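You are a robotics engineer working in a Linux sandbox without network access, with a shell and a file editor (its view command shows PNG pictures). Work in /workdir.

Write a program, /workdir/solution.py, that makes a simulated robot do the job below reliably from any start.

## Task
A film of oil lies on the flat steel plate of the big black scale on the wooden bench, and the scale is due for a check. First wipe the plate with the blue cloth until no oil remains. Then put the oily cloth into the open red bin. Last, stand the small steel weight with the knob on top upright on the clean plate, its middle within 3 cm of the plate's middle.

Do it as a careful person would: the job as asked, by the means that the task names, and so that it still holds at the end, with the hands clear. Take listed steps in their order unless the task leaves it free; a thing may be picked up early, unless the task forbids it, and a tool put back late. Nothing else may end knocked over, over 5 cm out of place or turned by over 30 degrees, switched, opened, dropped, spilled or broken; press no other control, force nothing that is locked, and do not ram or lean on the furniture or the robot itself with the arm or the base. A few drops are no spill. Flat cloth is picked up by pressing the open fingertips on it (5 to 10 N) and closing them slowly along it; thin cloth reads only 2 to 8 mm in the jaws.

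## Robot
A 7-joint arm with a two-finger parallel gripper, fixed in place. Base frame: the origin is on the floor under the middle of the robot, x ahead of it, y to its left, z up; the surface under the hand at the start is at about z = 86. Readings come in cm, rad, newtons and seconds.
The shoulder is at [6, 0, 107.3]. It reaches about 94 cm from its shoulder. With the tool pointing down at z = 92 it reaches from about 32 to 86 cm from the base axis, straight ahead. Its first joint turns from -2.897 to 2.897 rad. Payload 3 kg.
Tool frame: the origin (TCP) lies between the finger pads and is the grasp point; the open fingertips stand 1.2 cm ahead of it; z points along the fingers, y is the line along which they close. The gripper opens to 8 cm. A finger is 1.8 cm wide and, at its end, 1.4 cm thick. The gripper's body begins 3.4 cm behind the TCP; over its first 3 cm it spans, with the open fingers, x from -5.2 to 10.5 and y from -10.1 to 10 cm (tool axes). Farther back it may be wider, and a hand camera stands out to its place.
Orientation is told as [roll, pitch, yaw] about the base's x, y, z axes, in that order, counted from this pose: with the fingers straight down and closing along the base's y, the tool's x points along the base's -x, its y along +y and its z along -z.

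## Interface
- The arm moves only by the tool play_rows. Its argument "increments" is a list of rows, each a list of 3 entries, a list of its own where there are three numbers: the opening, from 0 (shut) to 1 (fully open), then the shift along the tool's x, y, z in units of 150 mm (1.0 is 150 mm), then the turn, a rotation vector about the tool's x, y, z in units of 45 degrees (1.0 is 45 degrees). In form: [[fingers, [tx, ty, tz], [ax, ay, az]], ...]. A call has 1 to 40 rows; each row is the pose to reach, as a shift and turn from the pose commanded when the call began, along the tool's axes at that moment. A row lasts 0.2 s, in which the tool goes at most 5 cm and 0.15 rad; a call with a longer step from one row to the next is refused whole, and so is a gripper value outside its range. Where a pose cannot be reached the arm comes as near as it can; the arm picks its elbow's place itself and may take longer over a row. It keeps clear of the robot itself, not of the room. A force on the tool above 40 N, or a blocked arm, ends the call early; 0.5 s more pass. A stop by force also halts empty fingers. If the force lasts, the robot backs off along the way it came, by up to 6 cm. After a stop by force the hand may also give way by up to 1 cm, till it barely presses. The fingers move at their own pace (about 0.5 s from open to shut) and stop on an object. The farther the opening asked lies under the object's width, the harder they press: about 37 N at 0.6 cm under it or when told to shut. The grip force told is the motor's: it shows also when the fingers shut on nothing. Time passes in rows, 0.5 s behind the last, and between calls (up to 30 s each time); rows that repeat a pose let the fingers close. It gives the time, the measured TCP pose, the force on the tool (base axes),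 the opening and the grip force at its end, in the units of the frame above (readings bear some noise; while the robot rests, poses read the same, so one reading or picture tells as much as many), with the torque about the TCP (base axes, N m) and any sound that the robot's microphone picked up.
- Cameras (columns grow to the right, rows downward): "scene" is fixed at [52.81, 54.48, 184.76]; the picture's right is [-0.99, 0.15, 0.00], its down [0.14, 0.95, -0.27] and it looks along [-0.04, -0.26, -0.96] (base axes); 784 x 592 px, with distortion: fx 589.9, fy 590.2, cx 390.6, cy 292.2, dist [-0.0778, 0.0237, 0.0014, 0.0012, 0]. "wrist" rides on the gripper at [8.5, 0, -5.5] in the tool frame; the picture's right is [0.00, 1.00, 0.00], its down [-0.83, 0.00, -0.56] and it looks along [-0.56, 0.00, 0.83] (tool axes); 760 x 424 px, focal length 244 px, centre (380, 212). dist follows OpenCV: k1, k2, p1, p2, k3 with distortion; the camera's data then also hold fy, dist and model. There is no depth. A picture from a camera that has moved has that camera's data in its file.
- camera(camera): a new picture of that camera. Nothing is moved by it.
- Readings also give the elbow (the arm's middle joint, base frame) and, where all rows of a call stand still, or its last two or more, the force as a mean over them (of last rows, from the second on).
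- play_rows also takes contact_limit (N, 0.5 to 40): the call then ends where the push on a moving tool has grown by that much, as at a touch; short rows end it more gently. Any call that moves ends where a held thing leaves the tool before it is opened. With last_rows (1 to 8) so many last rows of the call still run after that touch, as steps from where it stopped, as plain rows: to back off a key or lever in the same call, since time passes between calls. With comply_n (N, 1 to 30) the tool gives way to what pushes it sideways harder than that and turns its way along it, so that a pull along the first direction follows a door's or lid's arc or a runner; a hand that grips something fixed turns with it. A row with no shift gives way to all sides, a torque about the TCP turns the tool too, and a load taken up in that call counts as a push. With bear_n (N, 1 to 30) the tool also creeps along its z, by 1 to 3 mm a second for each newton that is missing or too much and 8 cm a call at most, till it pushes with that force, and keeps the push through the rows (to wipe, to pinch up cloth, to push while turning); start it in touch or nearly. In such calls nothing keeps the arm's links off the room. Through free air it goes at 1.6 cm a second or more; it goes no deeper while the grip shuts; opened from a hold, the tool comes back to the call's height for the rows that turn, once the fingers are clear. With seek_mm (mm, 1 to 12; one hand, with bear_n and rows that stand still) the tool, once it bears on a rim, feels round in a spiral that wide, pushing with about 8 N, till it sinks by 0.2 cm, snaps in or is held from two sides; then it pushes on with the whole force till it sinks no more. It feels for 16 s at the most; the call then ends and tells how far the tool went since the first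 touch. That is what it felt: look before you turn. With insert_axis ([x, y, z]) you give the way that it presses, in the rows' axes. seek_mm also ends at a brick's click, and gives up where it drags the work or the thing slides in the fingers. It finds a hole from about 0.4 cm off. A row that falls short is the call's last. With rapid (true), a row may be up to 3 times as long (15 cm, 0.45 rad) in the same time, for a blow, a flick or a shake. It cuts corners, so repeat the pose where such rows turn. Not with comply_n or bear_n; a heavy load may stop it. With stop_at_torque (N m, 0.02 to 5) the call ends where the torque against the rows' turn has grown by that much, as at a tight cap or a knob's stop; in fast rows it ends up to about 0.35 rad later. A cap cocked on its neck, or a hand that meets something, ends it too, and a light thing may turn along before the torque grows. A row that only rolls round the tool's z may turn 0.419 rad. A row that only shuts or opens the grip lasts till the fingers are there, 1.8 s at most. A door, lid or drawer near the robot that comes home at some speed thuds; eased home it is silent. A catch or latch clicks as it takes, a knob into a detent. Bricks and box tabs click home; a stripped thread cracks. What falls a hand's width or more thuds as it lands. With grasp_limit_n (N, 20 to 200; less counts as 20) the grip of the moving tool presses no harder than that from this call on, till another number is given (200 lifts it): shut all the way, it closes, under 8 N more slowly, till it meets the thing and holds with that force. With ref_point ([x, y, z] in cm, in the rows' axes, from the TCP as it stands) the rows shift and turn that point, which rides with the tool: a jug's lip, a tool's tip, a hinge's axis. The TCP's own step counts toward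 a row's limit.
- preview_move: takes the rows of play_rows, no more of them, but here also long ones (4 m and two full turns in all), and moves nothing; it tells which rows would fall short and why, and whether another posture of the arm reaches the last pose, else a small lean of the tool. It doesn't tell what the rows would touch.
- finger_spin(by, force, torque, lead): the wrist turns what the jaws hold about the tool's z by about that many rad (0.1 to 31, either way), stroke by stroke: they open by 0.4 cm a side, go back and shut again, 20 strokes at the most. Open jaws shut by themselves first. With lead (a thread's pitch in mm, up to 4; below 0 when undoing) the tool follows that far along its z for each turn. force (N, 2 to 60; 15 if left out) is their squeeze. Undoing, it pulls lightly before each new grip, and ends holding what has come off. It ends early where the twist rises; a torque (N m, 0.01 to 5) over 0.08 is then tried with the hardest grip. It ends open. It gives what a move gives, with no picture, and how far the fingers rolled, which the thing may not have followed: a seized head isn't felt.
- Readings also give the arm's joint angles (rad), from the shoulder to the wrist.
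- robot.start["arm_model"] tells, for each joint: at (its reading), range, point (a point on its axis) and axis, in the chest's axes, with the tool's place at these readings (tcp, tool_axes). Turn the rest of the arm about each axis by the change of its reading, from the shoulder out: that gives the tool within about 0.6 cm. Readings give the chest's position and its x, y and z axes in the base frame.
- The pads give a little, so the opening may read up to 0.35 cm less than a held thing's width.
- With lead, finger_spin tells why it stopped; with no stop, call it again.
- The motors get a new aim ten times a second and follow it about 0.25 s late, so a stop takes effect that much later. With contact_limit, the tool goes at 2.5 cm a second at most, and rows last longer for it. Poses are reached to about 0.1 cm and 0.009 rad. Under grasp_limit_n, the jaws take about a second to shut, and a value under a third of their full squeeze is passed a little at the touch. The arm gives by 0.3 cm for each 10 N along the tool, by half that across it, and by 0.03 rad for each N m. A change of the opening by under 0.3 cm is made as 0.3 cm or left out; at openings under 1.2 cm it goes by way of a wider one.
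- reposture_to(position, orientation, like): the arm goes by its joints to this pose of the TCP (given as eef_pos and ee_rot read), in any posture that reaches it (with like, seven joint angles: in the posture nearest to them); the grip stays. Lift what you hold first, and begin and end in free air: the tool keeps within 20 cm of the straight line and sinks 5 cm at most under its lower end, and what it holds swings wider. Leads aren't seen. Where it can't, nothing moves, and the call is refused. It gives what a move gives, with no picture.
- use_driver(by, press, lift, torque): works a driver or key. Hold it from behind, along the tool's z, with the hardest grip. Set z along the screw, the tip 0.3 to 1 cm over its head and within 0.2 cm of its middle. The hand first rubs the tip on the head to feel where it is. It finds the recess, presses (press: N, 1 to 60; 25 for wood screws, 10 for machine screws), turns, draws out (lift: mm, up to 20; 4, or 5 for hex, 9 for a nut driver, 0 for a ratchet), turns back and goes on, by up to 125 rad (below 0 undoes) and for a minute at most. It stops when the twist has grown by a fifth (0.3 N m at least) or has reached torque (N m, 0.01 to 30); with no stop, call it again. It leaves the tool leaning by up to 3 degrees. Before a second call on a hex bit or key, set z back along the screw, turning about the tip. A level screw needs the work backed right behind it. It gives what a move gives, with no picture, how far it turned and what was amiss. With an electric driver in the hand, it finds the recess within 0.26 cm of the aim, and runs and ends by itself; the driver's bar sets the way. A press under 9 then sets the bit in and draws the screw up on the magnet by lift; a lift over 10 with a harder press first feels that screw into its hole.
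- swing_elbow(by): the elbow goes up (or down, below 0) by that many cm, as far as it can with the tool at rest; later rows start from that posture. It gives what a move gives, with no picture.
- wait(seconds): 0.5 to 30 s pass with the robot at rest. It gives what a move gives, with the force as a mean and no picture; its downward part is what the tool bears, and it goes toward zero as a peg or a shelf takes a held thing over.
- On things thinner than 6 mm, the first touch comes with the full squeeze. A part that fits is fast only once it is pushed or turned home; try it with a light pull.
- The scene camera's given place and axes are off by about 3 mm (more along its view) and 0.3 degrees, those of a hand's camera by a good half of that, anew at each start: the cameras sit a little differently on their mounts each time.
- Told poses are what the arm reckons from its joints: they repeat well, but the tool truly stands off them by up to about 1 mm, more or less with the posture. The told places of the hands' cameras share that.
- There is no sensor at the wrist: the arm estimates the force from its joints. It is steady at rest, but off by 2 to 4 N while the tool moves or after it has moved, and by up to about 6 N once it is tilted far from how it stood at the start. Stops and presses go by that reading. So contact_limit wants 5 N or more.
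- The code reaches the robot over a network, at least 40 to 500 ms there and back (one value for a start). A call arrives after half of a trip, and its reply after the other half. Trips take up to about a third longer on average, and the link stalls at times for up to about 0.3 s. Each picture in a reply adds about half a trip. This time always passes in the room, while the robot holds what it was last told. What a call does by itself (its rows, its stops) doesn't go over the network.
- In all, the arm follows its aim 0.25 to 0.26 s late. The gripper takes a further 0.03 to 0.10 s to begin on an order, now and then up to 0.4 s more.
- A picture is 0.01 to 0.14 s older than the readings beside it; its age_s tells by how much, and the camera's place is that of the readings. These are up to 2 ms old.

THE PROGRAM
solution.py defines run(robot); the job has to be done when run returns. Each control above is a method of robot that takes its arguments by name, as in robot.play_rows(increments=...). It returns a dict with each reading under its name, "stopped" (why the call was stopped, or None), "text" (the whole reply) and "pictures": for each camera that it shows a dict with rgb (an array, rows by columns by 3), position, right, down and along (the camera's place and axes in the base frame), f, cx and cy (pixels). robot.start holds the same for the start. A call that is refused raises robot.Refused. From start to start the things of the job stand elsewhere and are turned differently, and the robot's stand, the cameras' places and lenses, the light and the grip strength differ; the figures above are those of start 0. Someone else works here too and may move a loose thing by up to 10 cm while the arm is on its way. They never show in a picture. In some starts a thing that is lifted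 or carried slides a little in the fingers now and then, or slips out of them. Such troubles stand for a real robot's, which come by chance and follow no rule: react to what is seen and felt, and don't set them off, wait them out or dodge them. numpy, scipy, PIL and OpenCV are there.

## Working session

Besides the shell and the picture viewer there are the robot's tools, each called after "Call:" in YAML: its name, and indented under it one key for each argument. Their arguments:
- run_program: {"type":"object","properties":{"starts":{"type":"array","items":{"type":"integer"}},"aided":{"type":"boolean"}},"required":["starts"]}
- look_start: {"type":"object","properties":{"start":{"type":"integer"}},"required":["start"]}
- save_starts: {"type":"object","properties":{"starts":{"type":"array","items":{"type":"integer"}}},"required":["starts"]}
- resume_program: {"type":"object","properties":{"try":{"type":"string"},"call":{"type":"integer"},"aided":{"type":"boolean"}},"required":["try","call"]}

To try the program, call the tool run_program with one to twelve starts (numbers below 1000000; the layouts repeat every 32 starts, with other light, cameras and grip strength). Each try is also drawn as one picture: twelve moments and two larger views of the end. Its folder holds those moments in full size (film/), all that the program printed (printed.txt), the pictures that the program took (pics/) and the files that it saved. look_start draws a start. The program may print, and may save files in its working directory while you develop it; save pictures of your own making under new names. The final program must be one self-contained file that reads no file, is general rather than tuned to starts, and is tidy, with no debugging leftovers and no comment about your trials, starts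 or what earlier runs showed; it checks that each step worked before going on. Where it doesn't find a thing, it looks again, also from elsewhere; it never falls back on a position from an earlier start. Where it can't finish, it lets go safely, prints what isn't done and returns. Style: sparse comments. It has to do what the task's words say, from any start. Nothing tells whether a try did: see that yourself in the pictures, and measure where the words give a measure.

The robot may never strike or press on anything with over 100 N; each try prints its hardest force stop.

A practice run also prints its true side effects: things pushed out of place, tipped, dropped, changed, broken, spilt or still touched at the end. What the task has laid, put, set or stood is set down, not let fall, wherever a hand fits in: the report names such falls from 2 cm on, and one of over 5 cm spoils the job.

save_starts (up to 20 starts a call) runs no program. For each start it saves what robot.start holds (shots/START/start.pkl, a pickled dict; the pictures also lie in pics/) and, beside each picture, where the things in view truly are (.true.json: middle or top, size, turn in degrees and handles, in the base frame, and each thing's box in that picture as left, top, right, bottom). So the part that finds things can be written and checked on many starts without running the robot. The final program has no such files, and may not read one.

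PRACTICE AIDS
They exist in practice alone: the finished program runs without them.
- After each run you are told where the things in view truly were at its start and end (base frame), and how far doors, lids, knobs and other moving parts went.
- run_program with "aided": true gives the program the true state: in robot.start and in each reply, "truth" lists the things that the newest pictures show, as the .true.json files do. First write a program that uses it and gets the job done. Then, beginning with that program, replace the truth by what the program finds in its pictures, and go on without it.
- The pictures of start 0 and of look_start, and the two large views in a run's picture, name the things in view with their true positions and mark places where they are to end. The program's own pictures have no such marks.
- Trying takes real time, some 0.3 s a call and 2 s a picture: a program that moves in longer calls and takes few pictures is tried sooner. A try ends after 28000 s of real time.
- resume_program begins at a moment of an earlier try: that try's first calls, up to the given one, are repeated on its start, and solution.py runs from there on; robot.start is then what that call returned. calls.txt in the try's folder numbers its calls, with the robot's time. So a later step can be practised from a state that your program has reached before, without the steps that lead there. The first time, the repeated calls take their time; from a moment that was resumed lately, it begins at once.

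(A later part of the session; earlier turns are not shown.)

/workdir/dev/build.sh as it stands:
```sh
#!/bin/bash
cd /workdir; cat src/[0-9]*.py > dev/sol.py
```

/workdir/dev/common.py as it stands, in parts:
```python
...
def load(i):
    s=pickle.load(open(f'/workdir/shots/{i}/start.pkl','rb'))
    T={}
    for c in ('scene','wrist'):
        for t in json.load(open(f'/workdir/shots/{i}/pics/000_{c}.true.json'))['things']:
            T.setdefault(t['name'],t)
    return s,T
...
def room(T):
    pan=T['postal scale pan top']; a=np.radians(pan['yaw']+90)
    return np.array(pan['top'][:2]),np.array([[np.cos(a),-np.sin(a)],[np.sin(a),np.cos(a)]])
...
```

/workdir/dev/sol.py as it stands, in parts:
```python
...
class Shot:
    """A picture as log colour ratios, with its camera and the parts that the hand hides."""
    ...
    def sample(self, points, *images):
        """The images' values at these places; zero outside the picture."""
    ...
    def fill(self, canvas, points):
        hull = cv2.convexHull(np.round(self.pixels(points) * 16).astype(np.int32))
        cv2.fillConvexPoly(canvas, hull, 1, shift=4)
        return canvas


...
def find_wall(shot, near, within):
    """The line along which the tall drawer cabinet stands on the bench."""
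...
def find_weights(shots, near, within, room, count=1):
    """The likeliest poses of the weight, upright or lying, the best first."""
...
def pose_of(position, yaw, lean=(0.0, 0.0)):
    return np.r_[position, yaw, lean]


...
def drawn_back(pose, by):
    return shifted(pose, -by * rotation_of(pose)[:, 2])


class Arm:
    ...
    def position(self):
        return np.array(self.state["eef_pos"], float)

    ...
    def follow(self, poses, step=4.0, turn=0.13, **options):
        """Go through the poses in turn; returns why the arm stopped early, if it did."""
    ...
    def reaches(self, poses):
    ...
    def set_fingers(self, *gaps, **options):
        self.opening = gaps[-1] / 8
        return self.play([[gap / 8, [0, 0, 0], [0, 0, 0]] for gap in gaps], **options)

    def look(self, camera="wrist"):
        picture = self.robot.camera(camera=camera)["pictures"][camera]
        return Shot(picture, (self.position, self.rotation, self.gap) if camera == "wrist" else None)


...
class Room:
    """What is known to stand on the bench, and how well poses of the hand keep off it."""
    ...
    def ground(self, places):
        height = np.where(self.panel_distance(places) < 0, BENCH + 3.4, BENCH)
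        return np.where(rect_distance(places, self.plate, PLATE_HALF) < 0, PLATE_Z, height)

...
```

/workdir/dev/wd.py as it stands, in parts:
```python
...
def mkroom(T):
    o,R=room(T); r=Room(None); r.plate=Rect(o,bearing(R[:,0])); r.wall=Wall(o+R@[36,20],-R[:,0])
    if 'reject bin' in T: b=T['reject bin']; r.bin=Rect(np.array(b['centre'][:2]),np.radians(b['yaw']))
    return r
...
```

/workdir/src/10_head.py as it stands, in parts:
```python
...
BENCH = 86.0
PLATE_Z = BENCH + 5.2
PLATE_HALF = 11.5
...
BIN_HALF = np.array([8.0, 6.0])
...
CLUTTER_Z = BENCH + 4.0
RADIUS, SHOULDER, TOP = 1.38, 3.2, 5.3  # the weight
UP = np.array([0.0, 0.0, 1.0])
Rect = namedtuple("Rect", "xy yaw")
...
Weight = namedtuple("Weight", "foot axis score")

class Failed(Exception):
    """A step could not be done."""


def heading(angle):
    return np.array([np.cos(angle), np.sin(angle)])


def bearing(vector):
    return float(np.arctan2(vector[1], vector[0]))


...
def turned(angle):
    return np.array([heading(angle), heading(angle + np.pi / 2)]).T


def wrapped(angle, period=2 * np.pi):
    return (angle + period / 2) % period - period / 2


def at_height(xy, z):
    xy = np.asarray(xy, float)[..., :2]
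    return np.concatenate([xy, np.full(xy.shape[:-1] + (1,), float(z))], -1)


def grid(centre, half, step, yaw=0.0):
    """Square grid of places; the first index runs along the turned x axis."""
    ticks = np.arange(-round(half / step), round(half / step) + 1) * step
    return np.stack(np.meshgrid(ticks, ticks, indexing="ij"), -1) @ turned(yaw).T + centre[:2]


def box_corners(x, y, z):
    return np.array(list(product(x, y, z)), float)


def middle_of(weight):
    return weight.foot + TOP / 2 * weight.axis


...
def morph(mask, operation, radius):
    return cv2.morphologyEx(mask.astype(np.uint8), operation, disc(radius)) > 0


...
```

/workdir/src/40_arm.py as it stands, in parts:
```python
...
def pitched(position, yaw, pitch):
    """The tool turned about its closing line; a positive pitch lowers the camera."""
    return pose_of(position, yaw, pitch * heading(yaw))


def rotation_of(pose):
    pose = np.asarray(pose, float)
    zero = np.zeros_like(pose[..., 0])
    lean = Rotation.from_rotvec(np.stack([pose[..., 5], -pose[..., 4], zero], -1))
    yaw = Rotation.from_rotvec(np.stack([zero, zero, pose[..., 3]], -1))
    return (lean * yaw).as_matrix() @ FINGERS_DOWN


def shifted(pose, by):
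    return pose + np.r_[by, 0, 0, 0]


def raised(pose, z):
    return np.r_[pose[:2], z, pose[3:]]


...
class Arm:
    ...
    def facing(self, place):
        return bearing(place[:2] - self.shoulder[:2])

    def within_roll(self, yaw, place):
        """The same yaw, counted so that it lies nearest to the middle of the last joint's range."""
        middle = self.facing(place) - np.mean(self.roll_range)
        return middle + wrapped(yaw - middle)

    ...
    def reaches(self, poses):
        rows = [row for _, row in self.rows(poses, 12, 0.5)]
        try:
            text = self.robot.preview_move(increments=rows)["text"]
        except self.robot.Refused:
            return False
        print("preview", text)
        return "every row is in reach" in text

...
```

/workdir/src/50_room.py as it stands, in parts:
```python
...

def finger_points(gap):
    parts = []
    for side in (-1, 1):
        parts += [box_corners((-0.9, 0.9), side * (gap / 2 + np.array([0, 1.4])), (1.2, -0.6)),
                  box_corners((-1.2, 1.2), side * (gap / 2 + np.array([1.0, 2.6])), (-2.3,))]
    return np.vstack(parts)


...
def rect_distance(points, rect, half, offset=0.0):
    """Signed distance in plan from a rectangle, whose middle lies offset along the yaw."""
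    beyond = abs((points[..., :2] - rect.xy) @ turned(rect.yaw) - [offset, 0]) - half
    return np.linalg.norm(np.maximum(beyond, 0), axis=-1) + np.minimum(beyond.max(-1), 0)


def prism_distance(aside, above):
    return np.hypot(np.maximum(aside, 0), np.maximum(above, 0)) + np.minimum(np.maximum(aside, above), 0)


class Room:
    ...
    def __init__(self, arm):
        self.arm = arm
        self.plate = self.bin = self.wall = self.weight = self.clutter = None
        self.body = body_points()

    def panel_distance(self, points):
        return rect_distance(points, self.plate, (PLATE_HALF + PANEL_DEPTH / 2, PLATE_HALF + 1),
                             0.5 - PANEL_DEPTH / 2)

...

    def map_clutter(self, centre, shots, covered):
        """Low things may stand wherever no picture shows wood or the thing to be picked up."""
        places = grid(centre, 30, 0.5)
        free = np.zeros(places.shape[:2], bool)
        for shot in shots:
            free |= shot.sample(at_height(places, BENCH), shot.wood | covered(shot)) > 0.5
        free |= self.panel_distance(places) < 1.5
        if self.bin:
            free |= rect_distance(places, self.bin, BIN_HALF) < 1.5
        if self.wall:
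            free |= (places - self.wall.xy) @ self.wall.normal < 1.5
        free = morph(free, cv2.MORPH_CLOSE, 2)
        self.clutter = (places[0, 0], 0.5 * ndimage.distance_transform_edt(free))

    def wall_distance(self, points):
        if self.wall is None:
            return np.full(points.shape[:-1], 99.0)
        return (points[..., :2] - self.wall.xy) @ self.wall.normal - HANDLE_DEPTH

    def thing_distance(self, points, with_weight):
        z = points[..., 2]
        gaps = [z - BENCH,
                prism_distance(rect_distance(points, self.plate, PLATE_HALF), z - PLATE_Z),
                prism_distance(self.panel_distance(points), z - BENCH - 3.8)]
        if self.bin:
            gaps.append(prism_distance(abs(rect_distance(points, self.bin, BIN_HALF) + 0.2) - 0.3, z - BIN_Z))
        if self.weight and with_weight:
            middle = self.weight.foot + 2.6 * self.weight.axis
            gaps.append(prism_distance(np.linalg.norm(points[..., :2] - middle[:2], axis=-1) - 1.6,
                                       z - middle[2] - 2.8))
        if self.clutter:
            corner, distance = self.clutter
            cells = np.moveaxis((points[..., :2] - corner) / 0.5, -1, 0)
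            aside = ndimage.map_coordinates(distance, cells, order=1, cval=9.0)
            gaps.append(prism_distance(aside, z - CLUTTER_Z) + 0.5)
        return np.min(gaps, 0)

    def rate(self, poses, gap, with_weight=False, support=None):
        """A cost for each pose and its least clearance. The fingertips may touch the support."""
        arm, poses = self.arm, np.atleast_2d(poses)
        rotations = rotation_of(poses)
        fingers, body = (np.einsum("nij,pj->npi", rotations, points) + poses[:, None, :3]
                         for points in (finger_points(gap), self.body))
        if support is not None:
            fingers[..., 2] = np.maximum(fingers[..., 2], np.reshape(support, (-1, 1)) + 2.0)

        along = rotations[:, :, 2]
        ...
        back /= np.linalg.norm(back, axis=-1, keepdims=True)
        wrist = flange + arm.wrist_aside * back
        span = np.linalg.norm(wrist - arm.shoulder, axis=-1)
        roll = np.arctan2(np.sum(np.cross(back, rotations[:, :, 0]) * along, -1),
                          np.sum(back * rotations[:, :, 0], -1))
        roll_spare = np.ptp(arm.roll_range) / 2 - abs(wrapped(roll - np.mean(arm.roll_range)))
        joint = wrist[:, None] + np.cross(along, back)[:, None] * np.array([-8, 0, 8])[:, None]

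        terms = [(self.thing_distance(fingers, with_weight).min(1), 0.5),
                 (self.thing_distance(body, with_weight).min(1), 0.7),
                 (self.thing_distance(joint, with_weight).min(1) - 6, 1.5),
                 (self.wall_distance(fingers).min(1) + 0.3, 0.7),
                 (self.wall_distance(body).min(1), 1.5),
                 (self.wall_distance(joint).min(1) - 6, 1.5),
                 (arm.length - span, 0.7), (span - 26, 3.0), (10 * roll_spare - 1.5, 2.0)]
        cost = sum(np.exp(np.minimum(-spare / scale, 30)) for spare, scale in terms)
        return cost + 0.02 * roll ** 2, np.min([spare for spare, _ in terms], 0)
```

View /workdir/out/a.png

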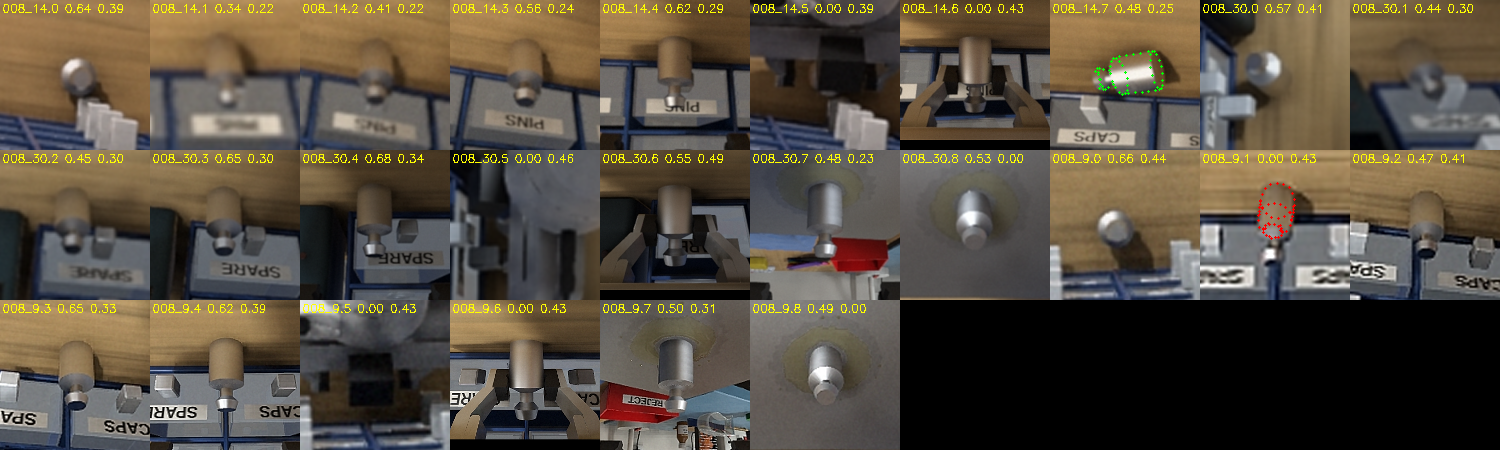

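```bash
cd /workdir && python - <<'E'
p='/workdir/src/50_room.py'; s=open(p).read()
a=s.index('    def map_clutter'); b=s.index('    def wall_distance')
s=s[:a]+'''    def map_clutter(self, centre, shots, covered):
        """Things may stand wherever no picture shows wood or the thing to be picked up."""
        places = grid(centre, 40, 0.5)
        free = np.zeros(places.shape[:2], bool)
        for shot in shots:
            free |= shot.sample(at_height(places, BENCH), shot.wood | covered(shot)) > 0.5
        free |= self.panel_distance(places) < 1.5
        if self.bin:
            free |= rect_distance(places, self.bin, BIN_HALF) < 1.5
        free |= self.wall_distance(places) < 0
        free = morph(free, cv2.MORPH_CLOSE, 2)
        # The wide ones at the back of the bench may be tall.
        tall = morph(~free, cv2.MORPH_ERODE, 8) & ((places - self.plate.xy) @ heading(self.plate.yaw) > PLATE_HALF + 10)
        self.clutter = [(places[0, 0], 0.5 * ndimage.distance_transform_edt(~mask), top)
                        for mask, top in ((~free, CLUTTER_Z), (tall, BENCH + 45)) if mask.any()]

'''+s[b:]
a=s.index('        if self.weight and with_weight'); b=s.index('        return np.min(gaps, 0)')
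s=s[:a]+'''        if self.weight and with_weight:
            middle = middle_of(self.weight)
            gaps.append(prism_distance(np.linalg.norm(points[..., :2] - middle[:2], axis=-1) - 2.8 + self.weight.axis[2],
                                       z - middle[2] - 1.4 - 1.3 * self.weight.axis[2]))
        for corner, distance, top in self.clutter:
            cells = np.moveaxis((points[..., :2] - corner) / 0.5, -1, 0)
            aside = ndimage.map_coordinates(distance, cells, order=1, cval=9.0)
            gaps.append(prism_distance(aside, z - top) + 0.5)
'''+s[b:]
s=s.replace("self.plate = self.bin = self.wall = self.weight = self.clutter = None\n","self.plate = self.bin = self.wall = self.weight = None\n        self.clutter = []\n")
a=s.index('        terms = [(self.thing')
s=s[:a]+'''        tips = [(self.thing_distance(fingers, with_weight).min(1), 0.5),
                (self.wall_distance(fingers).min(1) + 0.3, 0.7)]
        rest = [(self.thing_distance(body, with_weight).min(1), 0.7),
                (self.thing_distance(joint, with_weight).min(1) - 6, 1.5),
                (self.wall_distance(body).min(1), 1.5),
                (self.wall_distance(joint).min(1) - 6, 1.5),
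                (arm.length - span, 0.7), (span - 26, 3.0), (10 * roll_spare - 1.5, 2.0)]
        cost = sum(np.exp(np.minimum(-spare / scale, 30)) for spare, scale in tips + rest)
        return cost + 0.02 * roll ** 2 + UNSAFE * (np.min([spare for spare, _ in rest], 0) < 0.2)

    def route(self, goal, gap, with_weight=True):
        """Poses that lead from here to the goal with the best clearance."""
        here = self.arm.pose
        routes = [[goal]]
        for rise, inward in product((0, 4, 10), (0, 0.4, 0.9)):
            ends = [raised(pose, max(here[2], goal[2]) + rise) for pose in (here, goal)]
            inner = [shifted(pose, inward * at_height(self.plate.xy - pose[:2], 0)) for pose in ends]
            routes.append([ends[0], *inner, ends[1], goal])

        def cost(poses):
            corners = np.array([here, *poses])
            between = np.linspace(corners[:-1], corners[1:], 12).reshape(-1, 6)
            length = np.linalg.norm(np.diff(corners[:, :3], axis=0), axis=1).sum()
            return self.rate(between, gap, with_weight).max() + 0.008 * length

        corners = np.array([here, *min(routes, key=cost)])
        return list(corners[1:][np.linalg.norm(np.diff(corners, axis=0), axis=1) > 1e-3]) or [goal]
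'''
s=s.replace('"""A cost for each pose and its least clearance. The fingertips may touch the support."""','"""A cost for each pose that grows as it gets tight. The fingertips may touch the support."""')
s=s.replace("def finger_points","UNSAFE = 100.0\n\n\ndef finger_points")
open(p,'w').write(s)
p='/workdir/src/40_arm.py'; s=open(p).read()
s=s.replace('''        print("preview", text)\n''','')
open(p,'w').write(s)
E
cat > src/60_plan.py <<'E'


# ---------------------------------------------------------------- planning the weight's way

Plan = namedtuple("Plan", "cost grip put gap width")


def grip_poses(arm, weight, wanted):
    """Ways to grip the weight: pose, cost, the weight's axis once the jaws have lined it up, its width."""
    for turn, pitch in product(np.radians(np.arange(-180, 180, 5)), np.radians(np.arange(-48, 46, 4))):
        lean = np.sign(pitch) * at_height(heading(turn), 0)
        if weight.axis[2] > 0.5:
            for height, back in product((2.6, 3.0, 3.4), (0, 0.35)):
                pose = pitched(weight.foot + height * UP - back * lean, arm.within_roll(turn, weight.foot), pitch)
                yield pose, 0.1 * pitch ** 2 + 0.15 * (height - 2.6) + 0.4 * back, weight.axis, 2 * RADIUS
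            continue
        yaw = arm.within_roll(bearing(weight.axis) + turn, weight.foot)
        lean = np.sign(pitch) * at_height(heading(yaw), 0)
        skew = wrapped(turn, np.pi / 2)
        across = abs(wrapped(turn, np.pi)) < np.pi / 4
        if wanted == "stand" and not (across and abs(skew) < 0.2 and lean @ weight.axis < 0 and abs(pitch) > 0.4):
            continue
        axis = at_height(heading(bearing(weight.axis) + skew), 0)
        lowest = 1.2 * np.cos(pitch) + 0.9 * abs(np.sin(pitch)) + 0.3 - RADIUS
        along = TOP / 2 if not across else 2.3 if wanted == "stand" else 1.8
        for higher, back in ((0, 0), (0.4, 0), (0, 0.6)):
            place = weight.foot + along * weight.axis + (lowest + higher) * UP - back * lean
            yield (pitched(place, yaw, pitch), 0.5 * higher + 0.6 * back + (2.5 if across else 6.0) * skew ** 2
                   + 0.5 * (not across), axis, 2 * RADIUS if across else TOP)


def rated_grips(room, weight, wanted, count):
    poses, costs, axes, widths = (np.array(column) for column in zip(*grip_poses(room.arm, weight, wanted)))
    support = weight.foot[2] - RADIUS * (1 - weight.axis[2])
    gaps = np.where(widths > 3, 7.8, 5.6)
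    for gap in np.unique(gaps):
        costs[gaps == gap] += room.rate(poses[gaps == gap], gap, support=support)
    for k in np.argsort(costs)[:count]:
        rotation, place = rotation_of(poses[k]), poses[k][:3]
        foot = weight.foot
        if weight.axis[2] < 0.5:
            foot = place + np.r_[turned(bearing(axes[k]) - bearing(weight.axis)) @ (foot - place)[:2], foot[2] - place[2]]
        yield Plan(costs[k], poses[k], None, gaps[k], widths[k]), rotation.T @ (foot - place), rotation.T @ axes[k]


def put_poses(room, pitches):
    yaws = room.arm.within_roll(np.radians(np.arange(-180, 180, 15)), room.plate.xy)
    return np.array([pitched(np.zeros(3), yaw, pitch) for yaw, pitch in product(yaws, pitches)])


def standing_plans(room, weight, count=16):
    """Grips from which the weight can be stood on the plate; a few degrees of tilt right themselves."""
    puts = put_poses(room, np.radians(np.arange(-56, 46, 4)))
    rotations = rotation_of(puts)
    for plan, foot, axis in rated_grips(room, weight, "stand", count):
        tilt = np.arccos(np.clip((rotations @ axis)[:, 2], -1, 1))
        fit = tilt < (0.02 if weight.axis[2] > 0.5 else 0.33)
        if fit.any():
            poses = puts[fit].copy()
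            poses[:, :3] = at_height(room.plate.xy, PLATE_Z) + RADIUS * np.sin(tilt[fit, None]) * UP - rotations[fit] @ foot
            cost = (plan.cost + room.rate(poses, plan.gap, support=PLATE_Z) + 8 * tilt[fit] ** 2
                    + 0.03 * (poses[:, 3] - plan.grip[3]) ** 2)
            yield plan._replace(cost=cost.min(), put=poses[cost.argmin()])


def laying_plans(room, weight, count=10):
    """Grips for a weight that lies awkwardly, to lay it on the plate so that it can then be stood up."""
    ease = []
    for angle in np.arange(12) * np.pi / 6:
        axis = at_height(heading(angle), 0)
        laid = Weight(at_height(room.plate.xy, PLATE_Z + RADIUS) - TOP / 2 * axis, axis, 1)
        ease.append(min([plan.cost for plan in standing_plans(room, laid, 3)], default=UNSAFE))
    for plan, foot, axis in rated_grips(room, weight, "lay", count):
        poses = put_poses(room, [plan.grip[4:] @ heading(plan.grip[3])])
        rotations = rotation_of(poses)
        axes = rotations @ axis
        poses[:, :3] = at_height(room.plate.xy, PLATE_Z + RADIUS) - rotations @ (foot + TOP / 2 * axis)
        later = np.interp(np.arctan2(axes[:, 1], axes[:, 0]), np.arange(12) * np.pi / 6, ease, period=2 * np.pi)
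        cost = (plan.cost + room.rate(poses, plan.gap, support=PLATE_Z) + 0.5 * later + 0.8
                + 0.03 * (poses[:, 3] - plan.grip[3]) ** 2)
        yield plan._replace(cost=cost.min(), put=poses[cost.argmin()])


def view_poses(room, target, distance, turn=0.0):
    """Poses from which the hand's camera sees the target from as nearly above as the room allows."""
    arm, poses, costs = room.arm, [], []
    for yaw, pitch, slant in product(np.radians(np.arange(-90, 91, 15)), (0, 0.2, 0.4), (0.3, 0.45, 0.6, 0.8)):
        if 0.1 < slant - pitch < 0.7:
            pose = pitched(np.zeros(3), arm.facing(target) + yaw, pitch)
            camera = target + distance * np.r_[-np.sin(slant) * heading(pose[3]), np.cos(slant)]
            poses.append(shifted(pose, camera - rotation_of(pose) @ CAMERA))
            costs.append(0.5 * slant ** 2 + 0.2 * pitch + 0.2 * (yaw - turn) ** 2)
    costs = costs + 3 * room.rate(poses, 8.0, with_weight=True)
    return [poses[k] for k in np.argsort(costs)[:10] if costs[k] < UNSAFE]
E
sed -i 's/^FINGERS_DOWN = .*/&\nCAMERA = np.array([8.5, 0.0, -5.5])/' src/40_arm.py
bash dev/build.sh
cat > dev/p1.py <<'E'
from wd import *
import time,sys
class Fake:
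    def __init__(s,st): s.start=st
def setup(i):
    s,T=load(i); arm=Arm(Fake(s)); r=mkroom(T); r.arm=arm
    sc=Shot(s['pictures']['scene']); w=np.array(T['check weight']['centre']); w[2]=BENCH
    def covered(shot): return shot.blue|morph(shot.fill(np.zeros(shot.wood.shape,np.uint8),w+box_corners((-2,2),(-2,2),(0,6))),cv2.MORPH_DILATE,2)
    r.map_clutter(w,[sc],covered); return r,w
def show(p,r):
    f=lambda g:f"({np.degrees(g[3]-r.plate.yaw):.0f},{np.degrees(g[4:]@heading(g[3])):.0f})"
    return '-' if p is None else f"{p.cost:.1f}{f(p.grip)}{f(p.put)}{'E' if p.width>3 else ''}"
if __name__=='__main__':
  for i in map(int,sys.argv[1:]):
    r,w=setup(i); t=time.time()
    print(i,np.round((w[:2]-r.plate.xy)@turned(r.plate.yaw)),show(min(standing_plans(r,Weight(w,UP,1)),key=lambda p:p.cost),r),round(time.time()-t,1),np.round(view_poses(r,w+2*UP,22)[0],2))
    for a in range(0,360,45):
        ax=at_height(heading(r.plate.yaw+np.radians(a)),0); W=Weight(w+RADIUS*UP-1.6*ax,ax,1); t=time.time()
        print('   ',a,show(min(standing_plans(r,W),key=lambda p:p.cost,default=None),r),show(min(laying_plans(r,W),key=lambda p:p.cost),r),round(time.time()-t,1))
E
cd dev; python p1.py 14 18 26 3 28
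```

```text
14 [32. 25.] 2.2(5,40)(-30,40) 0.9 [ 78.2   44.34 101.57   0.27   0.39   0.11]
    0 53092007170.5(170,24)(75,-56) 104.5(180,-48)(75,-48) 1.2
    45 402128305243.6(235,24)(75,-56) 105.8(190,-48)(75,-48) 1.2
    90 219601069.6(-80,24)(15,-56) 105.2(180,-48)(30,-48)E 1.2
    135 852.9(145,-48)(165,36) 6.1(15,32)(90,32)E 1.3
    180 2.2(10,32)(30,-52) 4.3(180,-48)(150,-48) 1.3
    225 107.3(215,-44)(165,36) 6.6(165,-48)(75,-48)E 1.2
    270 296.2(-100,-48)(-30,36) 4.9(10,32)(-30,32)E 1.3
    315 5859388.0(125,24)(75,-56) 106.0(175,-48)(75,-48) 1.2
18 [29. -4.] 0.9(-20,28)(90,28) 0.9 [ 69.73  18.16 101.57  -0.29   0.38  -0.11]
    0 1418.5(190,24)(75,-56) 2.5(0,28)(150,28) 1.2
    45 256.5(230,24)(75,-56) 3.2(20,28)(150,28) 1.2
    90 116.4(100,-48)(120,36) 2.9(0,24)(90,24)E 1.3
    135 1.6(-35,28)(-30,-56) 2.8(-20,20)(90,20) 1.3
    180 1.2(0,32)(30,-52) 2.3(0,24)(90,24) 1.2
    225 2.1(35,32)(30,-52) 3.1(25,28)(105,28) 1.3
    270 117.4(-100,-48)(-45,36) 3.2(0,24)(-15,24)E 1.2
    315 301.2(125,24)(75,-56) 3.1(-20,24)(150,24) 1.2
26 [ 3. 17.] 0.2(105,-16)(45,-16) 0.9 [ 56.87  -8.32 103.52  -0.16   0.     0.  ]
    0 104.9(175,24)(75,-56) 2.2(85,-28)(-15,-28)E 1.2
    45 1.0(50,-48)(120,32) 2.0(60,-40)(90,-40) 1.3
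    90 1.0(80,-48)(135,32) 1.9(100,-4)(105,-4) 1.2
    135 1.6(125,-36)(135,36) 2.1(115,-28)(105,-28) 1.2
    180 104.7(0,24)(30,-56) 2.4(100,-12)(15,-12)E 1.2
    225 109.6(225,-32)(150,40) 2.0(60,-40)(75,-40) 1.2
    270 213.9(-80,-28)(120,44) 1.7(100,-12)(75,-12) 1.2
    315 106.5(145,24)(75,-56) 2.0(115,-32)(75,-32) 1.2
3 [24.  3.] 0.2(0,4)(15,4) 0.9 [7.0050e+01 2.3790e+01 1.0411e+02 9.0000e-02 2.0000e-01 2.0000e-02]
    0 145.3(190,24)(105,-52) 1.6(0,4)(-60,4) 1.2
    45 108.0(225,24)(105,-52) 1.8(45,16)(150,16) 1.2
    90 1.5(90,-44)(120,36) 2.0(0,0)(60,0)E 1.3
    135 1.0(-50,28)(-30,-52) 1.6(-40,8)(-30,8) 1.2
    180 2.0(180,-32)(135,40) 1.5(0,0)(60,0) 1.2
    225 0.9(50,28)(45,-52) 1.6(45,16)(90,16) 1.2
    270 1.5(80,32)(60,-52) 1.9(-0,4)(15,4)E 1.2
    315 116.0(125,24)(75,-56) 1.5(140,-24)(90,-24) 1.2
28 [21. 29.] 0.1(15,0)(15,0) 0.8 [ 66.5   44.91 102.31   0.37   0.     0.  ]
    0 157.7(170,24)(105,-56) 1.7(0,12)(150,12) 1.1
    45 1596.7(235,24)(105,-56) 1.6(45,16)(150,16) 1.1
    90 105.2(-80,24)(-30,-56) 1.6(90,12)(150,12) 1.1
    135 1.3(135,-36)(120,36) 1.6(135,-8)(150,-8) 1.1
    180 0.6(0,28)(15,-52) 1.4(0,0)(-30,0) 1.1
    225 0.7(40,28)(30,-52) 1.4(45,4)(90,4) 1.1
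    270 0.8(90,28)(60,-52) 1.5(90,-4)(90,-4) 1.1
    315 101.8(125,24)(75,-56) 1.4(135,-24)(90,-24) 1.1
```

```bash
cd /workdir && python - <<'E'
p='/workdir/src/60_plan.py'; s=open(p).read()
s=s.replace("for higher, back in ((0, 0), (0.4, 0), (0, 0.6)):","for higher, back in ((0, 0), (0.4, 0), (0, 0.7), (0, 1.4))[:4 if across and wanted == \"lay\" else 3]:")
open(p,'w').write(s)
E
cat > src/70_job.py <<'E'


# ---------------------------------------------------------------- the job

class Job:
    def __init__(self, robot):
        self.robot = robot
        self.arm = Arm(robot)
        self.room = Room(self.arm)
        self.overview = Shot(robot.start["pictures"]["scene"])

    def on_plate(self, x, y, z=PLATE_Z):
        plate = self.room.plate
        return at_height(plate.xy + turned(plate.yaw) @ [x, y], z)

    def go(self, goal, **options):
        stopped = self.arm.follow(self.room.route(goal, max(self.arm.gap, 3.0)), **options)
        if stopped:
            raise Hindered(stopped)

    def first_reachable(self, poses):
        return next((pose for pose in poses if self.arm.reaches([pose])), None)

    def look_from_above(self):
        place = self.on_plate(-4, -10, BENCH + 24)
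        self.go(pose_of(place, self.arm.facing(place)))
        self.overview = self.arm.look("scene")
        return self.overview

    def look_at(self, target, distance, turn=0.0):
        pose = self.first_reachable(view_poses(self.room, target, distance, turn))
        if pose is None:
            return None
        self.go(pose)
        return self.arm.look()

    def touch_down(self, pose, limit):
        """Lower the hand toward the pose until it bears; a stop high above it has to repeat itself."""
        for _ in range(4):
            before = self.arm.position[2]
            stopped = self.arm.follow([shifted(pose, -1.5 * UP)], step=0.35, contact_limit=limit)
            if not stopped or "left the tool" in stopped:
                return False
            if self.arm.position[2] < pose[2] + 0.4 or before - self.arm.position[2] < 0.35:
                return True
        return False

    # ------------------------------------------------------------ the weight

    def weight_places(self, hint):
        if hint is not None:
            yield hint
        for weight in find_weights([self.look_from_above()], self.on_plate(8, 12), 38, self.room, 3):
            yield middle_of(weight)
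        for x, y in ((26, 22), (26, 0), (22, 42), (4, 28), (0, 0), (4, -22)):
            yield self.on_plate(x, y)

    def find_weight(self, hint):
        room = self.room
        for turn in (0.0, 0.8):
            for place in self.weight_places(hint):
                for _ in range(2):
                    shot = self.look_at(at_height(place, room.ground(place[:2]) + 2), 21, turn)
                    if shot is None:
                        break
                    self.update_wall(shot, place)
                    found = self.see_weight([shot], place, 14)
                    if not found or found[0].score < WEIGHT_MAYBE:
                        break
                    place, last = middle_of(found[0]), place
                    if np.linalg.norm((place - last)[:2]) < 5 and found[0].score > WEIGHT_SURE:
                        return found[0], shot
        raise Failed("the weight was not found")

    def see_weight(self, shots, place, within):
        return find_weights(shots, place, within, self.room)

    def update_wall(self, shot, near):
        wall, old = find_wall(shot, near, 40), self.room.wall
        if wall and (old is None or old.normal @ wall.normal > 0.99 and abs((wall.xy - old.xy) @ old.normal) < 3):
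            self.room.wall = wall

    def plan_for(self, weight, shot):
        room = self.room
        cover = middle_of(weight) + box_corners((-3, 3), (-3, 3), (-2, 3))
        room.map_clutter(weight.foot, [self.overview, shot],
                         lambda view: view.fill(np.zeros(view.wood.shape, np.uint8), cover) > 0)
        plans = list(standing_plans(room, weight))
        if weight.axis[2] < 0.5:
            plans += laying_plans(room, weight)
        for plan in sorted(plans, key=lambda entry: entry.cost):
            if plan.cost < UNSAFE + 10 and self.arm.reaches([drawn_back(plan.grip, 7), plan.grip, plan.put]):
                return plan
        raise Hindered("the weight cannot be reached")

    def take_weight(self, weight, shot, plan):
        arm = self.arm
        arm.opening = plan.gap / 8
        self.go(drawn_back(plan.grip, 7))
        near = arm.look()
        still, joint = (self.see_weight(shots, middle_of(weight), 2.2) for shots in ([near], [shot, near]))
        if not (still and joint and still[0].score > WEIGHT_MAYBE and joint[0].axis @ weight.axis > 0.96):
            raise Hindered("the weight is not where it was seen")
        change = middle_of(joint[0]) - middle_of(weight)
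        if np.linalg.norm(change) > 1.2:
            raise Hindered("the weight has moved")
        grip = shifted(plan.grip, change)
        arm.follow([drawn_back(grip, 4)], step=1.5)
        arm.follow([grip], step=0.6, contact_limit=8)
        if np.linalg.norm(arm.position - grip[:3]) < 0.6:
            arm.set_fingers(plan.width + 0.7, 0, 0)
            if arm.gap > 2.2:
                return
        arm.set_fingers(plan.gap, plan.gap)
        arm.follow([drawn_back(grip, 7)], step=1.5)
        raise Hindered("the fingers missed the weight")

    def put_weight(self, plan, floor):
        arm = self.arm
        self.room.weight = None
        here = arm.pose
        clear = raised(drawn_back(here, 3), PLATE_Z + max(here[2] - floor, 2.6) + 2.5)
        stopped = (arm.follow([drawn_back(here, 3), clear], step=1.5)
                   or arm.follow(self.room.route(shifted(plan.put, 2.5 * UP), arm.gap), step=2.5))
        if arm.gap < 0.8:
            raise Hindered("the weight slipped out")
        if stopped:
            self.go(shifted(plan.put, 4 * UP), step=1.5)
        self.touch_down(plan.put, 5)
        arm.set_fingers(min(arm.gap + 0.7, 8), plan.gap, plan.gap)
        arm.follow([drawn_back(arm.pose, 8)], step=2.0)

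    def stand_weight(self):
        arm, room, hint = self.arm, self.room, None
        for _ in range(10):
            try:
                arm.opening = 1.0
                weight, shot = self.find_weight(hint)
                room.weight, hint = weight, middle_of(weight)
                if weight.axis[2] > 0.5 and np.linalg.norm(weight.foot[:2] - room.plate.xy) < 1.8:
                    return
                plan = self.plan_for(weight, shot)
                self.take_weight(weight, shot, plan)
                hint = None
                self.put_weight(plan, room.ground(middle_of(weight)))
                hint = self.on_plate(0, 0)
            except Hindered as trouble:
                print("Trying again:", trouble)
                if hint is None:
                    hint = arm.position
                    self.robot.wait(seconds=2)
        raise Failed("the weight does not stand on the plate")
E
python - <<'E'
p='/workdir/src/10_head.py'; s=open(p).read()
s=s.replace('''class Failed(Exception):
    """A step could not be done."""
''','''class Failed(Exception):
    """A step could not be done."""


class Hindered(Exception):
    """An attempt went wrong, and another one may follow."""
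''')
s=s.replace("UP = np","WEIGHT_MAYBE, WEIGHT_SURE = 0.25, 0.35\nUP = np")
open(p,'w').write(s)
E
cat > src/99_dbg.py <<'E'

DBG=[]
import pickle
LOG=[]; VERB=[True]
def trace(arm,options):
    s=arm.state; LOG.append(dict(kind='move',t=s['time_s'],q=s['joint angles'],p=s['eef_pos'],rot=s['ee_rot'],gap=s['finger_gap'],F=s['force'],grip=s['gripper_force'],opt=options,stop=s['stopped']))
    with open('trace.txt','a') as f: print(len(LOG),s['time_s'],np.round(arm.pose,2).tolist(),'F',s['force'],'gap',s['finger_gap'],s['gripper_force'],'q',s['joint angles'],options or '',s['stopped'] or '',file=f)
def note(*a):
    with open('trace.txt','a') as f: print('#',*a,file=f)
TRUTH={}
def _look(self,camera='wrist'):
    r=self.robot.camera(camera=camera); tr=r.get('truth') or []
    tr=tr['things'] if isinstance(tr,dict) else tr
    if tr and not any(t['name']=='check weight' for t in tr): TRUTH.pop('check weight',None)
    TRUTH.update({t['name']:t for t in tr})
    hand=(self.position,self.rotation,self.gap) if camera=='wrist' else None
    LOG.append(dict(kind='pic',pic=r['pictures'][camera],hand=hand,truth=dict(TRUTH)))
    note('pic',camera,sum(e['kind']=='pic' for e in LOG)-1)
    return Shot(r['pictures'][camera],hand)
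Arm.look=_look
def _wrap(cls,name,fmt):
    f=getattr(cls,name)
    def g(*a,**k):
        r=f(*a,**k); note(name,fmt(r)); return r
    setattr(cls,name,g)
_r=lambda v:np.round(v,2).tolist()
_wrap(Job,'see_weight',lambda r:([(_r(middle_of(w)),_r(w.axis),_r(w.score)) for w in r],'truth',[TRUTH.get('check weight',{}).get(k) for k in('centre','tilt')]))
_wrap(Job,'plan_for',lambda p:(_r(p.cost),_r(p.grip),_r(p.put),p.width))
E
cat > dev/aid2.py <<'E'
def run(robot):
    job=Job(robot); arm,room=job.arm,job.room
    rng=np.random.default_rng(int(abs(robot.start['eef_pos'][0])*1000))
    try:
        sc=arm.look('scene'); arm.look(); T=TRUTH
        pan=T['postal scale pan top']; room.plate=Rect(np.array(pan['top'][:2]),np.radians(pan['yaw']+90))
        b=T['reject bin']; room.bin=Rect(np.array(b['centre'][:2]),np.radians(b['yaw']))
        room.wall=find_wall(sc,room.plate.xy,60)
        arm.opening=1.
        w,shot=job.find_weight(None); room.weight=w
        plan=job.plan_for(w,shot)
        try:
            job.take_weight(w,shot,plan)
            h=raised(drawn_back(arm.pose,3),93.5); arm.follow([h],step=1.5)
            p=h[4:]@heading(h[3]); t=pitched(h[:3],h[3],p-.75) if p<.35 else h+np.r_[-5*heading(h[3]),.5,0,-.7*heading(h[3])]
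            t[3]+=rng.uniform(-1.4,1.4) if p<.2 else 0; 
            if p<.2: t=pitched(t[:3],t[3],(p-.75)*rng.choice([-1,1])*.9)
            if room.rate(t,5.6)[0]<50: arm.follow([t],step=1.5)
            arm.set_fingers(8,8,8); robot.wait(seconds=2); arm.follow([shifted(arm.pose,5*UP)])
        except Hindered as e: print('pre',e)
        note('practice drop done'); room.weight=None
        job.stand_weight(); print('done',arm.state['time_s'])
        job.look_from_above()
    except (Failed,Hindered) as e: print('FAILED',e)
    finally:
        pickle.dump(LOG,open('log.pkl','wb'))
E
bash dev/build.sh; cat dev/sol.py dev/aid2.py > solution.py; python -c "import solution"
```

```text
(no output)
```

Call:
run_program:
  starts: [3,18,28,26]
  aided: true

```text
start 3: the program ran to its end; ended at 109 s after 53 calls; force stops 0; side effects: none; picture: runs/009_start3/film.png
truly, at the start (base frame, cm): microfiber cloth middle [53.2, 50.8, 86.1], its own corners [[43.4, 61.1, 86.2], [42.9, 41.6, 86.1], [62.1, 40.9, 86.1], [63.1, 60.5, 86.1]], 100% lying open; reject bin middle [31.6, 45.4, 88.7], turned 70.0 degrees; check weight middle [70.2, 23.8, 88.7], turned 149.0 degrees; postal scale pan top top [46.6, 21.0, 91.2], turned -90.0 degrees; postal scale pan middle [46.6, 21.0, 90.9], slid to 0.0 (shut -0.1, open 0.9); postal scale tare button middle [31.3, 11.8, 89.1], slid to -0.0 (shut 0.0, open 0.2); postal scale middle [43.1, 20.5, 87.7], turned -90.0 degrees; postal scale power switch middle [31.1, 30.4, 89.2], turned to -9.0 degrees (shut -9.0, open 9.0); insert press ram middle [80.0, 2.0, 113.6], slid to -0.0 (shut -0.2, open 7.2); sensor housing middle [55.0, -10.0, 87.2], turned -107.0 degrees
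truly, at the end (base frame, cm): microfiber cloth middle [53.2, 50.8, 86.1], its own corners [[43.4, 61.1, 86.2], [42.9, 41.6, 86.1], [62.1, 40.9, 86.1], [63.1, 60.5, 86.1]], 100% lying open; reject bin middle [31.6, 45.4, 88.7], turned 70.0 degrees; check weight middle [46.6, 21.1, 93.9], turned -22.0 degrees; postal scale pan top top [46.6, 21.0, 91.2], turned -90.0 degrees; postal scale pan middle [46.6, 21.0, 90.9], slid to 0.01 (shut -0.1, open 0.9); postal scale tare button middle [31.3, 11.8, 89.1], slid to -0.0 (shut 0.0, open 0.2); postal scale middle [43.1, 20.5, 87.7], turned -90.0 degrees; postal scale power switch middle [31.1, 30.4, 89.2], turned to -9.0 degrees (shut -9.0, open 9.0); sensor housing middle [55.0, -10.0, 87.2], turned -107.0 degrees; sensor housing middle [55.0, -17.0, 87.2], turned -101.0 degrees; insert press ram middle [80.0, 2.0, 113.6], slid to -0.0 (shut -0.2, open 7.2); insert press sliding jig middle [77.7, 2.0, 88.2], slid to 0.0 (shut 0.0, open 10.0); insert press power switch middle [80.6, 13.5, 90.8], turned to -9.0 degrees (shut -9.0, open 9.0)
truly, parts that move: postal scale pan slides from -1 (shut) to 9 (open) mm: 0 at the start, 0 to 0.2 on the way, 0.1 at the end; postal scale tare button slides from 0 (shut) to 2 (open) mm: -0 at the start, -0 to -0 on the way, -0 at the end; postal scale power switch turns from -9 (shut) to 9 (open) degrees: -9 at the start, -9 to -9 on the way, -9 at the end; insert press ram slides from -2 (shut) to 72 (open) mm: -0 at the start, -0 to -0 on the way, -0 at the end; insert press sliding jig slides from 0 (shut) to 100 (open) mm: 0 at the start, 0 to 0 on the way, 0 at the end; insert press power switch turns from -9 (shut) to 9 (open) degrees: -9 at the start, -9 to -9 on the way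, -9 at the end; hardware cabinet clips drawer slides from 0 (shut) to 125 (open) mm: 0 at the start, 0 to 0 on the way, 0 at the end; hardware cabinet springs drawer slides from 0 (shut) to 125 (open) mm: 0 at the start, 0 to 0 on the way, 0 at the end
done 105.3

start 18: the program ran to its end; ended at 175 s after 106 calls; force stops 0; side effects: check weight tipped; check weight was dropped, not set down; check weight was let fall 6 cm into its place; picture: runs/009_start18/film.png
truly, at the start (base frame, cm): microfiber cloth middle [53.2, 50.8, 86.1], its own corners [[43.4, 61.1, 86.2], [42.9, 41.6, 86.1], [62.1, 40.9, 86.1], [63.1, 60.5, 86.1]], 100% lying open; reject bin middle [33.0, 47.4, 88.7], turned 61.0 degrees; check weight middle [75.3, 16.5, 88.7], turned 64.0 degrees; postal scale pan top top [46.6, 21.0, 91.2], turned -90.0 degrees; sensor housing middle [55.0, -10.0, 87.2], turned -107.0 degrees; sensor housing middle [55.0, -17.0, 87.2], turned -101.0 degrees; postal scale tare button middle [31.3, 11.8, 89.1], slid to -0.0 (shut 0.0, open 0.2); postal scale pan middle [46.6, 21.0, 90.9], slid to 0.0 (shut -0.1, open 0.9); idler wheel middle [55.0, -27.0, 86.8], turned -90.0 degrees; postal scale middle [43.1, 20.5, 87.7], turned -90.0 degrees; insert press ram middle [80.0, 2.0, 113.6], slid to -0.0 (shut -0.2, open 7.2); idler wheel middle [55.0, -33.5, 86.8], turned -90.0 degrees; insert press lever middle [80.9, -3.8, 124.7], turned to -0.0 degrees (shut 0.0, open 75.0); arbor press ram middle [80.0, -27.0, 110.7], slid to 0.0 (shut -0.2, open 7.2); notebook middle [37.0, -40.0, 86.6], turned 0.0 degrees; insert press sliding jig middle [77.7, 2.0, 88.2], slid to 0.0 (shut 0.0, open 10.0)
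truly, at the end (base frame, cm): microfiber cloth middle [53.2, 50.8, 86.1], its own corners [[43.4, 61.1, 86.2], [42.9, 41.6, 86.1], [62.1, 40.9, 86.1], [63.1, 60.5, 86.1]], 100% lying open; reject bin middle [33.0, 47.4, 88.7], turned 61.0 degrees; check weight middle [69.8, 15.1, 87.4], turned 160.0 degrees; postal scale pan top top [46.6, 21.0, 91.2], turned -90.0 degrees; insert press power switch middle [80.6, 13.5, 90.8], turned to -9.0 degrees (shut -9.0, open 9.0); washer middle [86.0, 26.0, 93.9], turned -90.0 degrees; hardware cabinet clips drawer middle [90.2, 26.0, 102.0], slid to 0.0 (shut 0.0, open 12.5); washer middle [89.5, 26.0, 93.9], turned -90.0 degrees; hardware cabinet washers drawer middle [90.2, 26.0, 95.2], slid to 0.0 (shut 0.0, open 12.5); hardware cabinet springs drawer middle [90.2, 26.0, 108.8], slid to 0.0 (shut 0.0, open 12.5); hardware cabinet spare drawer middle [90.2, 26.0, 88.4], slid to 0.0 (shut 0.0, open 12.5); star knob middle [86.5, 36.5, 101.8], turned -6.0 degrees; insert press sliding jig middle [77.7, 2.0, 88.2], slid to 0.0 (shut 0.0, open 10.0); nut middle [86.0, 36.5, 94.1], turned -90.0 degrees; insert press ram middle [80.0, 2.0, 113.6], slid to -0.0 (shut -0.2, open 7.2); hardware cabinet knobs drawer middle [90.2, 36.5, 102.0], slid to 0.0 (shut 0.0, open 12.5)
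truly, parts that move: postal scale tare button slides from 0 (shut) to 2 (open) mm: -0 at the start, -0 to -0 on the way, -0 at the end; postal scale pan slides from -1 (shut) to 9 (open) mm: 0 at the start, 0 to 0 on the way, 0 at the end; insert press ram slides from -2 (shut) to 72 (open) mm: -0 at the start, -0 to -0 on the way, -0 at the end; insert press lever turns from 0 (shut) to 75 (open) degrees: -0 at the start, -0 to -0 on the way, -0 at the end; arbor press ram slides from -2 (shut) to 72 (open) mm: 0 at the start, 0 to 0 on the way, 0 at the end; insert press sliding jig slides from 0 (shut) to 100 (open) mm: 0 at the start, 0 to 0 on the way, 0 at the end; postal scale power switch turns from -9 (shut) to 9 (open) degrees: -9 at the start, -9 to -9 on the way, -9 at the end; insert press power switch turns from -9 (shut) to 9 (open) degrees: -9 at the start, -9 to -9 on the way, -9 at the end
Trying again: the weight is not where it was seen
Trying again: the weight is not where it was seen
Trying again: the weight is not where it was seen
Trying again: the weight is not where it was seen
Trying again: the weight is not where it was seen
Trying again: the weight is not where it was seen
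Trying again: the weight is not where it was seen
Trying again: the weight is not where it was seen
Trying again: the weight is not where it was seen
Trying again: the weight cannot be reached
FAILED the weight does not stand on the plate

start 28: the program ran to its end; ended at 152 s after 85 calls; force stops 0; side effects: check weight tipped; check weight was dropped, not set down; check weight was let fall 5 cm into its place; picture: runs/009_start28/film.png
truly, at the start (base frame, cm): microfiber cloth middle [53.2, 45.8, 86.1], its own corners [[43.4, 56.1, 86.2], [42.9, 36.6, 86.1], [62.1, 35.9, 86.1], [63.1, 55.5, 86.1]], 100% lying open; reject bin middle [34.5, 48.2, 88.7], turned 89.0 degrees; check weight middle [67.5, 45.3, 88.7], turned -48.0 degrees; postal scale pan top top [46.6, 16.0, 91.2], turned -90.0 degrees; insert press ram middle [80.0, -3.0, 113.6], slid to -0.0 (shut -0.2, open 7.2); sensor housing middle [55.0, -15.0, 87.2], turned -107.0 degrees; postal scale pan middle [46.6, 16.0, 90.9], slid to 0.0 (shut -0.1, open 0.9); insert press lever middle [80.9, -8.8, 124.7], turned to -0.0 degrees (shut 0.0, open 75.0); postal scale middle [43.1, 15.5, 87.7], turned -90.0 degrees; sensor housing middle [55.0, -22.0, 87.2], turned -101.0 degrees; postal scale tare button middle [31.3, 6.8, 89.1], slid to -0.0 (shut 0.0, open 0.2); insert press sliding jig middle [77.7, -3.0, 88.2], slid to 0.0 (shut 0.0, open 10.0); insert press power switch middle [80.6, 8.5, 90.8], turned to -9.0 degrees (shut -9.0, open 9.0); arbor press ram middle [80.0, -32.0, 110.7], slid to 0.0 (shut -0.2, open 7.2); idler wheel middle [55.0, -32.0, 86.8], turned -90.0 degrees; postal scale power switch middle [31.1, 25.4, 89.2], turned to -9.0 degrees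 (shut -9.0, open 9.0)
truly, at the end (base frame, cm): microfiber cloth middle [53.2, 45.8, 86.1], its own corners [[43.4, 56.1, 86.1], [42.6, 36.7, 86.1], [62.1, 35.9, 86.1], [63.1, 55.5, 86.1]], 100% lying open; reject bin middle [34.5, 48.2, 88.7], turned 89.0 degrees; check weight middle [65.5, 45.8, 87.4], turned -93.0 degrees; postal scale pan top top [46.6, 16.0, 91.2], turned -90.0 degrees; color fan deck purple leaf middle [45.2, 62.3, 89.1], turned to 42.0 degrees (shut -80.0, open 80.0); bolt middle [86.0, 52.5, 94.6], turned -90.0 degrees; sponge middle [60.0, 70.0, 87.4]; color fan deck pink leaf middle [44.3, 63.2, 88.8], turned to 30.0 degrees (shut -80.0, open 80.0); test cube middle [87.0, 44.9, 101.5], turned -90.0 degrees; pulley middle [86.5, 52.5, 101.4], turned 147.0 degrees; test cube middle [87.0, 42.0, 101.5], turned -90.0 degrees; test cube middle [87.0, 39.1, 101.5], turned -90.0 degrees; color fan deck red leaf middle [43.6, 64.2, 88.4], turned to 18.0 degrees (shut -80.0, open 80.0); color fan deck orange leaf middle [43.2, 65.4, 88.1], turned to 6.0 degrees (shut -80.0, open 80.0); hardware cabinet grubs drawer middle [90.2, 42.0, 95.2], slid to 0.0 (shut 0.0, open 12.5); hardware cabinet screws drawer middle [90.2, 52.5, 95.2], slid to -0.0 (shut 0.0, open 12.5)
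truly, parts that move: insert press ram slides from -2 (shut) to 72 (open) mm: -0 at the start, -0 to -0 on the way, -0 at the end; postal scale pan slides from -1 (shut) to 9 (open) mm: 0 at the start, 0 to 0 on the way, 0 at the end; insert press lever turns from 0 (shut) to 75 (open) degrees: -0 at the start, -0 to -0 on the way, -0 at the end; postal scale tare button slides from 0 (shut) to 2 (open) mm: -0 at the start, -0 to -0 on the way, -0 at the end; insert press sliding jig slides from 0 (shut) to 100 (open) mm: 0 at the start, 0 to 0 on the way, 0 at the end; insert press power switch turns from -9 (shut) to 9 (open) degrees: -9 at the start, -9 to -9 on the way, -9 at the end; arbor press ram slides from -2 (shut) to 72 (open) mm: 0 at the start, 0 to 0 on the way, 0 at the end; postal scale power switch turns from -9 (shut) to 9 (open) degrees: -9 at the start, -9 to -9 on the way, -9 at the end
Trying again: the weight is not where it was seen
Trying again: the weight is not where it was seen
Trying again: the weight is not where it was seen
Trying again: the weight is not where it was seen
Trying again: the weight is not where it was seen
Trying again: the weight is not where it was seen
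Trying again: the weight is not where it was seen
Trying again: the weight is not where it was seen
Trying again: the weight is not where it was seen
Trying again: the weight is not where it was seen
FAILED the weight does not stand on the plate

start 26: the program ran to its end; ended at 82 s after 38 calls; force stops 0; side effects: none; picture: runs/009_start26/film.png
truly, at the start (base frame, cm): microfiber cloth middle [66.5, -1.7, 86.1], its own corners [[66.8, 12.5, 86.2], [52.7, -0.9, 86.1], [65.8, -15.0, 86.1], [80.3, -1.9, 86.1]], 100% lying open; reject bin middle [49.9, 11.3, 88.7], turned -131.0 degrees; check weight middle [54.9, -8.0, 88.7], turned 106.0 degrees; postal scale pan top top [40.7, -18.1, 91.2], turned -135.0 degrees; magnifier lamp head middle [45.5, 32.8, 120.7], turned to 0.1 degrees (shut -45.0, open 45.0); safety goggles middle [33.2, 41.7, 89.7], turned -45.0 degrees; insulating tape middle [17.7, 38.9, 86.9], turned -135.0 degrees; postal scale power switch middle [36.4, -0.5, 89.2], turned to -9.0 degrees (shut -9.0, open 9.0); flux bottle middle [44.5, 54.4, 91.5], turned -45.0 degrees; bench power supply test fan middle [34.2, 62.4, 93.6], turned to -0.0 degrees (shut 0.0, open 360.0)
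truly, at the end (base frame, cm): microfiber cloth middle [66.5, -1.7, 86.1], its own corners [[66.8, 12.5, 86.2], [52.7, -0.9, 86.1], [65.8, -15.0, 86.1], [80.3, -1.9, 86.1]], 100% lying open; reject bin middle [49.9, 11.3, 88.7], turned -131.0 degrees; check weight middle [40.9, -18.2, 93.9], turned 72.0 degrees; postal scale pan top top [40.7, -18.1, 91.2], turned -135.0 degrees; postal scale pan middle [40.7, -18.1, 90.9], slid to 0.01 (shut -0.1, open 0.9); postal scale tare button middle [23.4, -13.8, 89.1], slid to -0.0 (shut 0.0, open 0.2); postal scale middle [37.9, -15.9, 87.7], turned -135.0 degrees; postal scale power switch middle [36.4, -0.5, 89.2], turned to -9.0 degrees (shut -9.0, open 9.0); sensor housing middle [24.7, -46.0, 87.2], turned -152.0 degrees; sensor housing middle [19.8, -50.9, 87.2], turned -146.0 degrees; insert press ram middle [50.9, -55.2, 113.6], slid to -0.0 (shut -0.2, open 7.2); insert press sliding jig middle [49.3, -53.5, 88.2], slid to 0.0 (shut 0.0, open 10.0); insert press power switch middle [59.4, -47.4, 90.8], turned to -9.0 degrees (shut -9.0, open 9.0)
truly, parts that move: magnifier lamp head turns from -45 (shut) to 45 (open) degrees: 0.1 at the start, 0.1 to 0.1 on the way, 0.1 at the end; postal scale power switch turns from -9 (shut) to 9 (open) degrees: -9 at the start, -9 to -9 on the way, -9 at the end; bench power supply test fan turns from 0 (shut) to 360 (open) degrees: -0 at the start, -0 to -0 on the way, -0 at the end; postal scale pan slides from -1 (shut) to 9 (open) mm: 0 at the start, 0 to 0.1 on the way, 0.1 at the end; postal scale tare button slides from 0 (shut) to 2 (open) mm: -0 at the start, -0 to -0 on the way, -0 at the end; insert press ram slides from -2 (shut) to 72 (open) mm: -0 at the start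, -0 to -0 on the way, -0 at the end; insert press sliding jig slides from 0 (shut) to 100 (open) mm: 0 at the start, 0 to 0 on the way, 0 at the end; insert press power switch turns from -9 (shut) to 9 (open) degrees: -9 at the start, -9 to -9 on the way, -9 at the end
done 78.7
```

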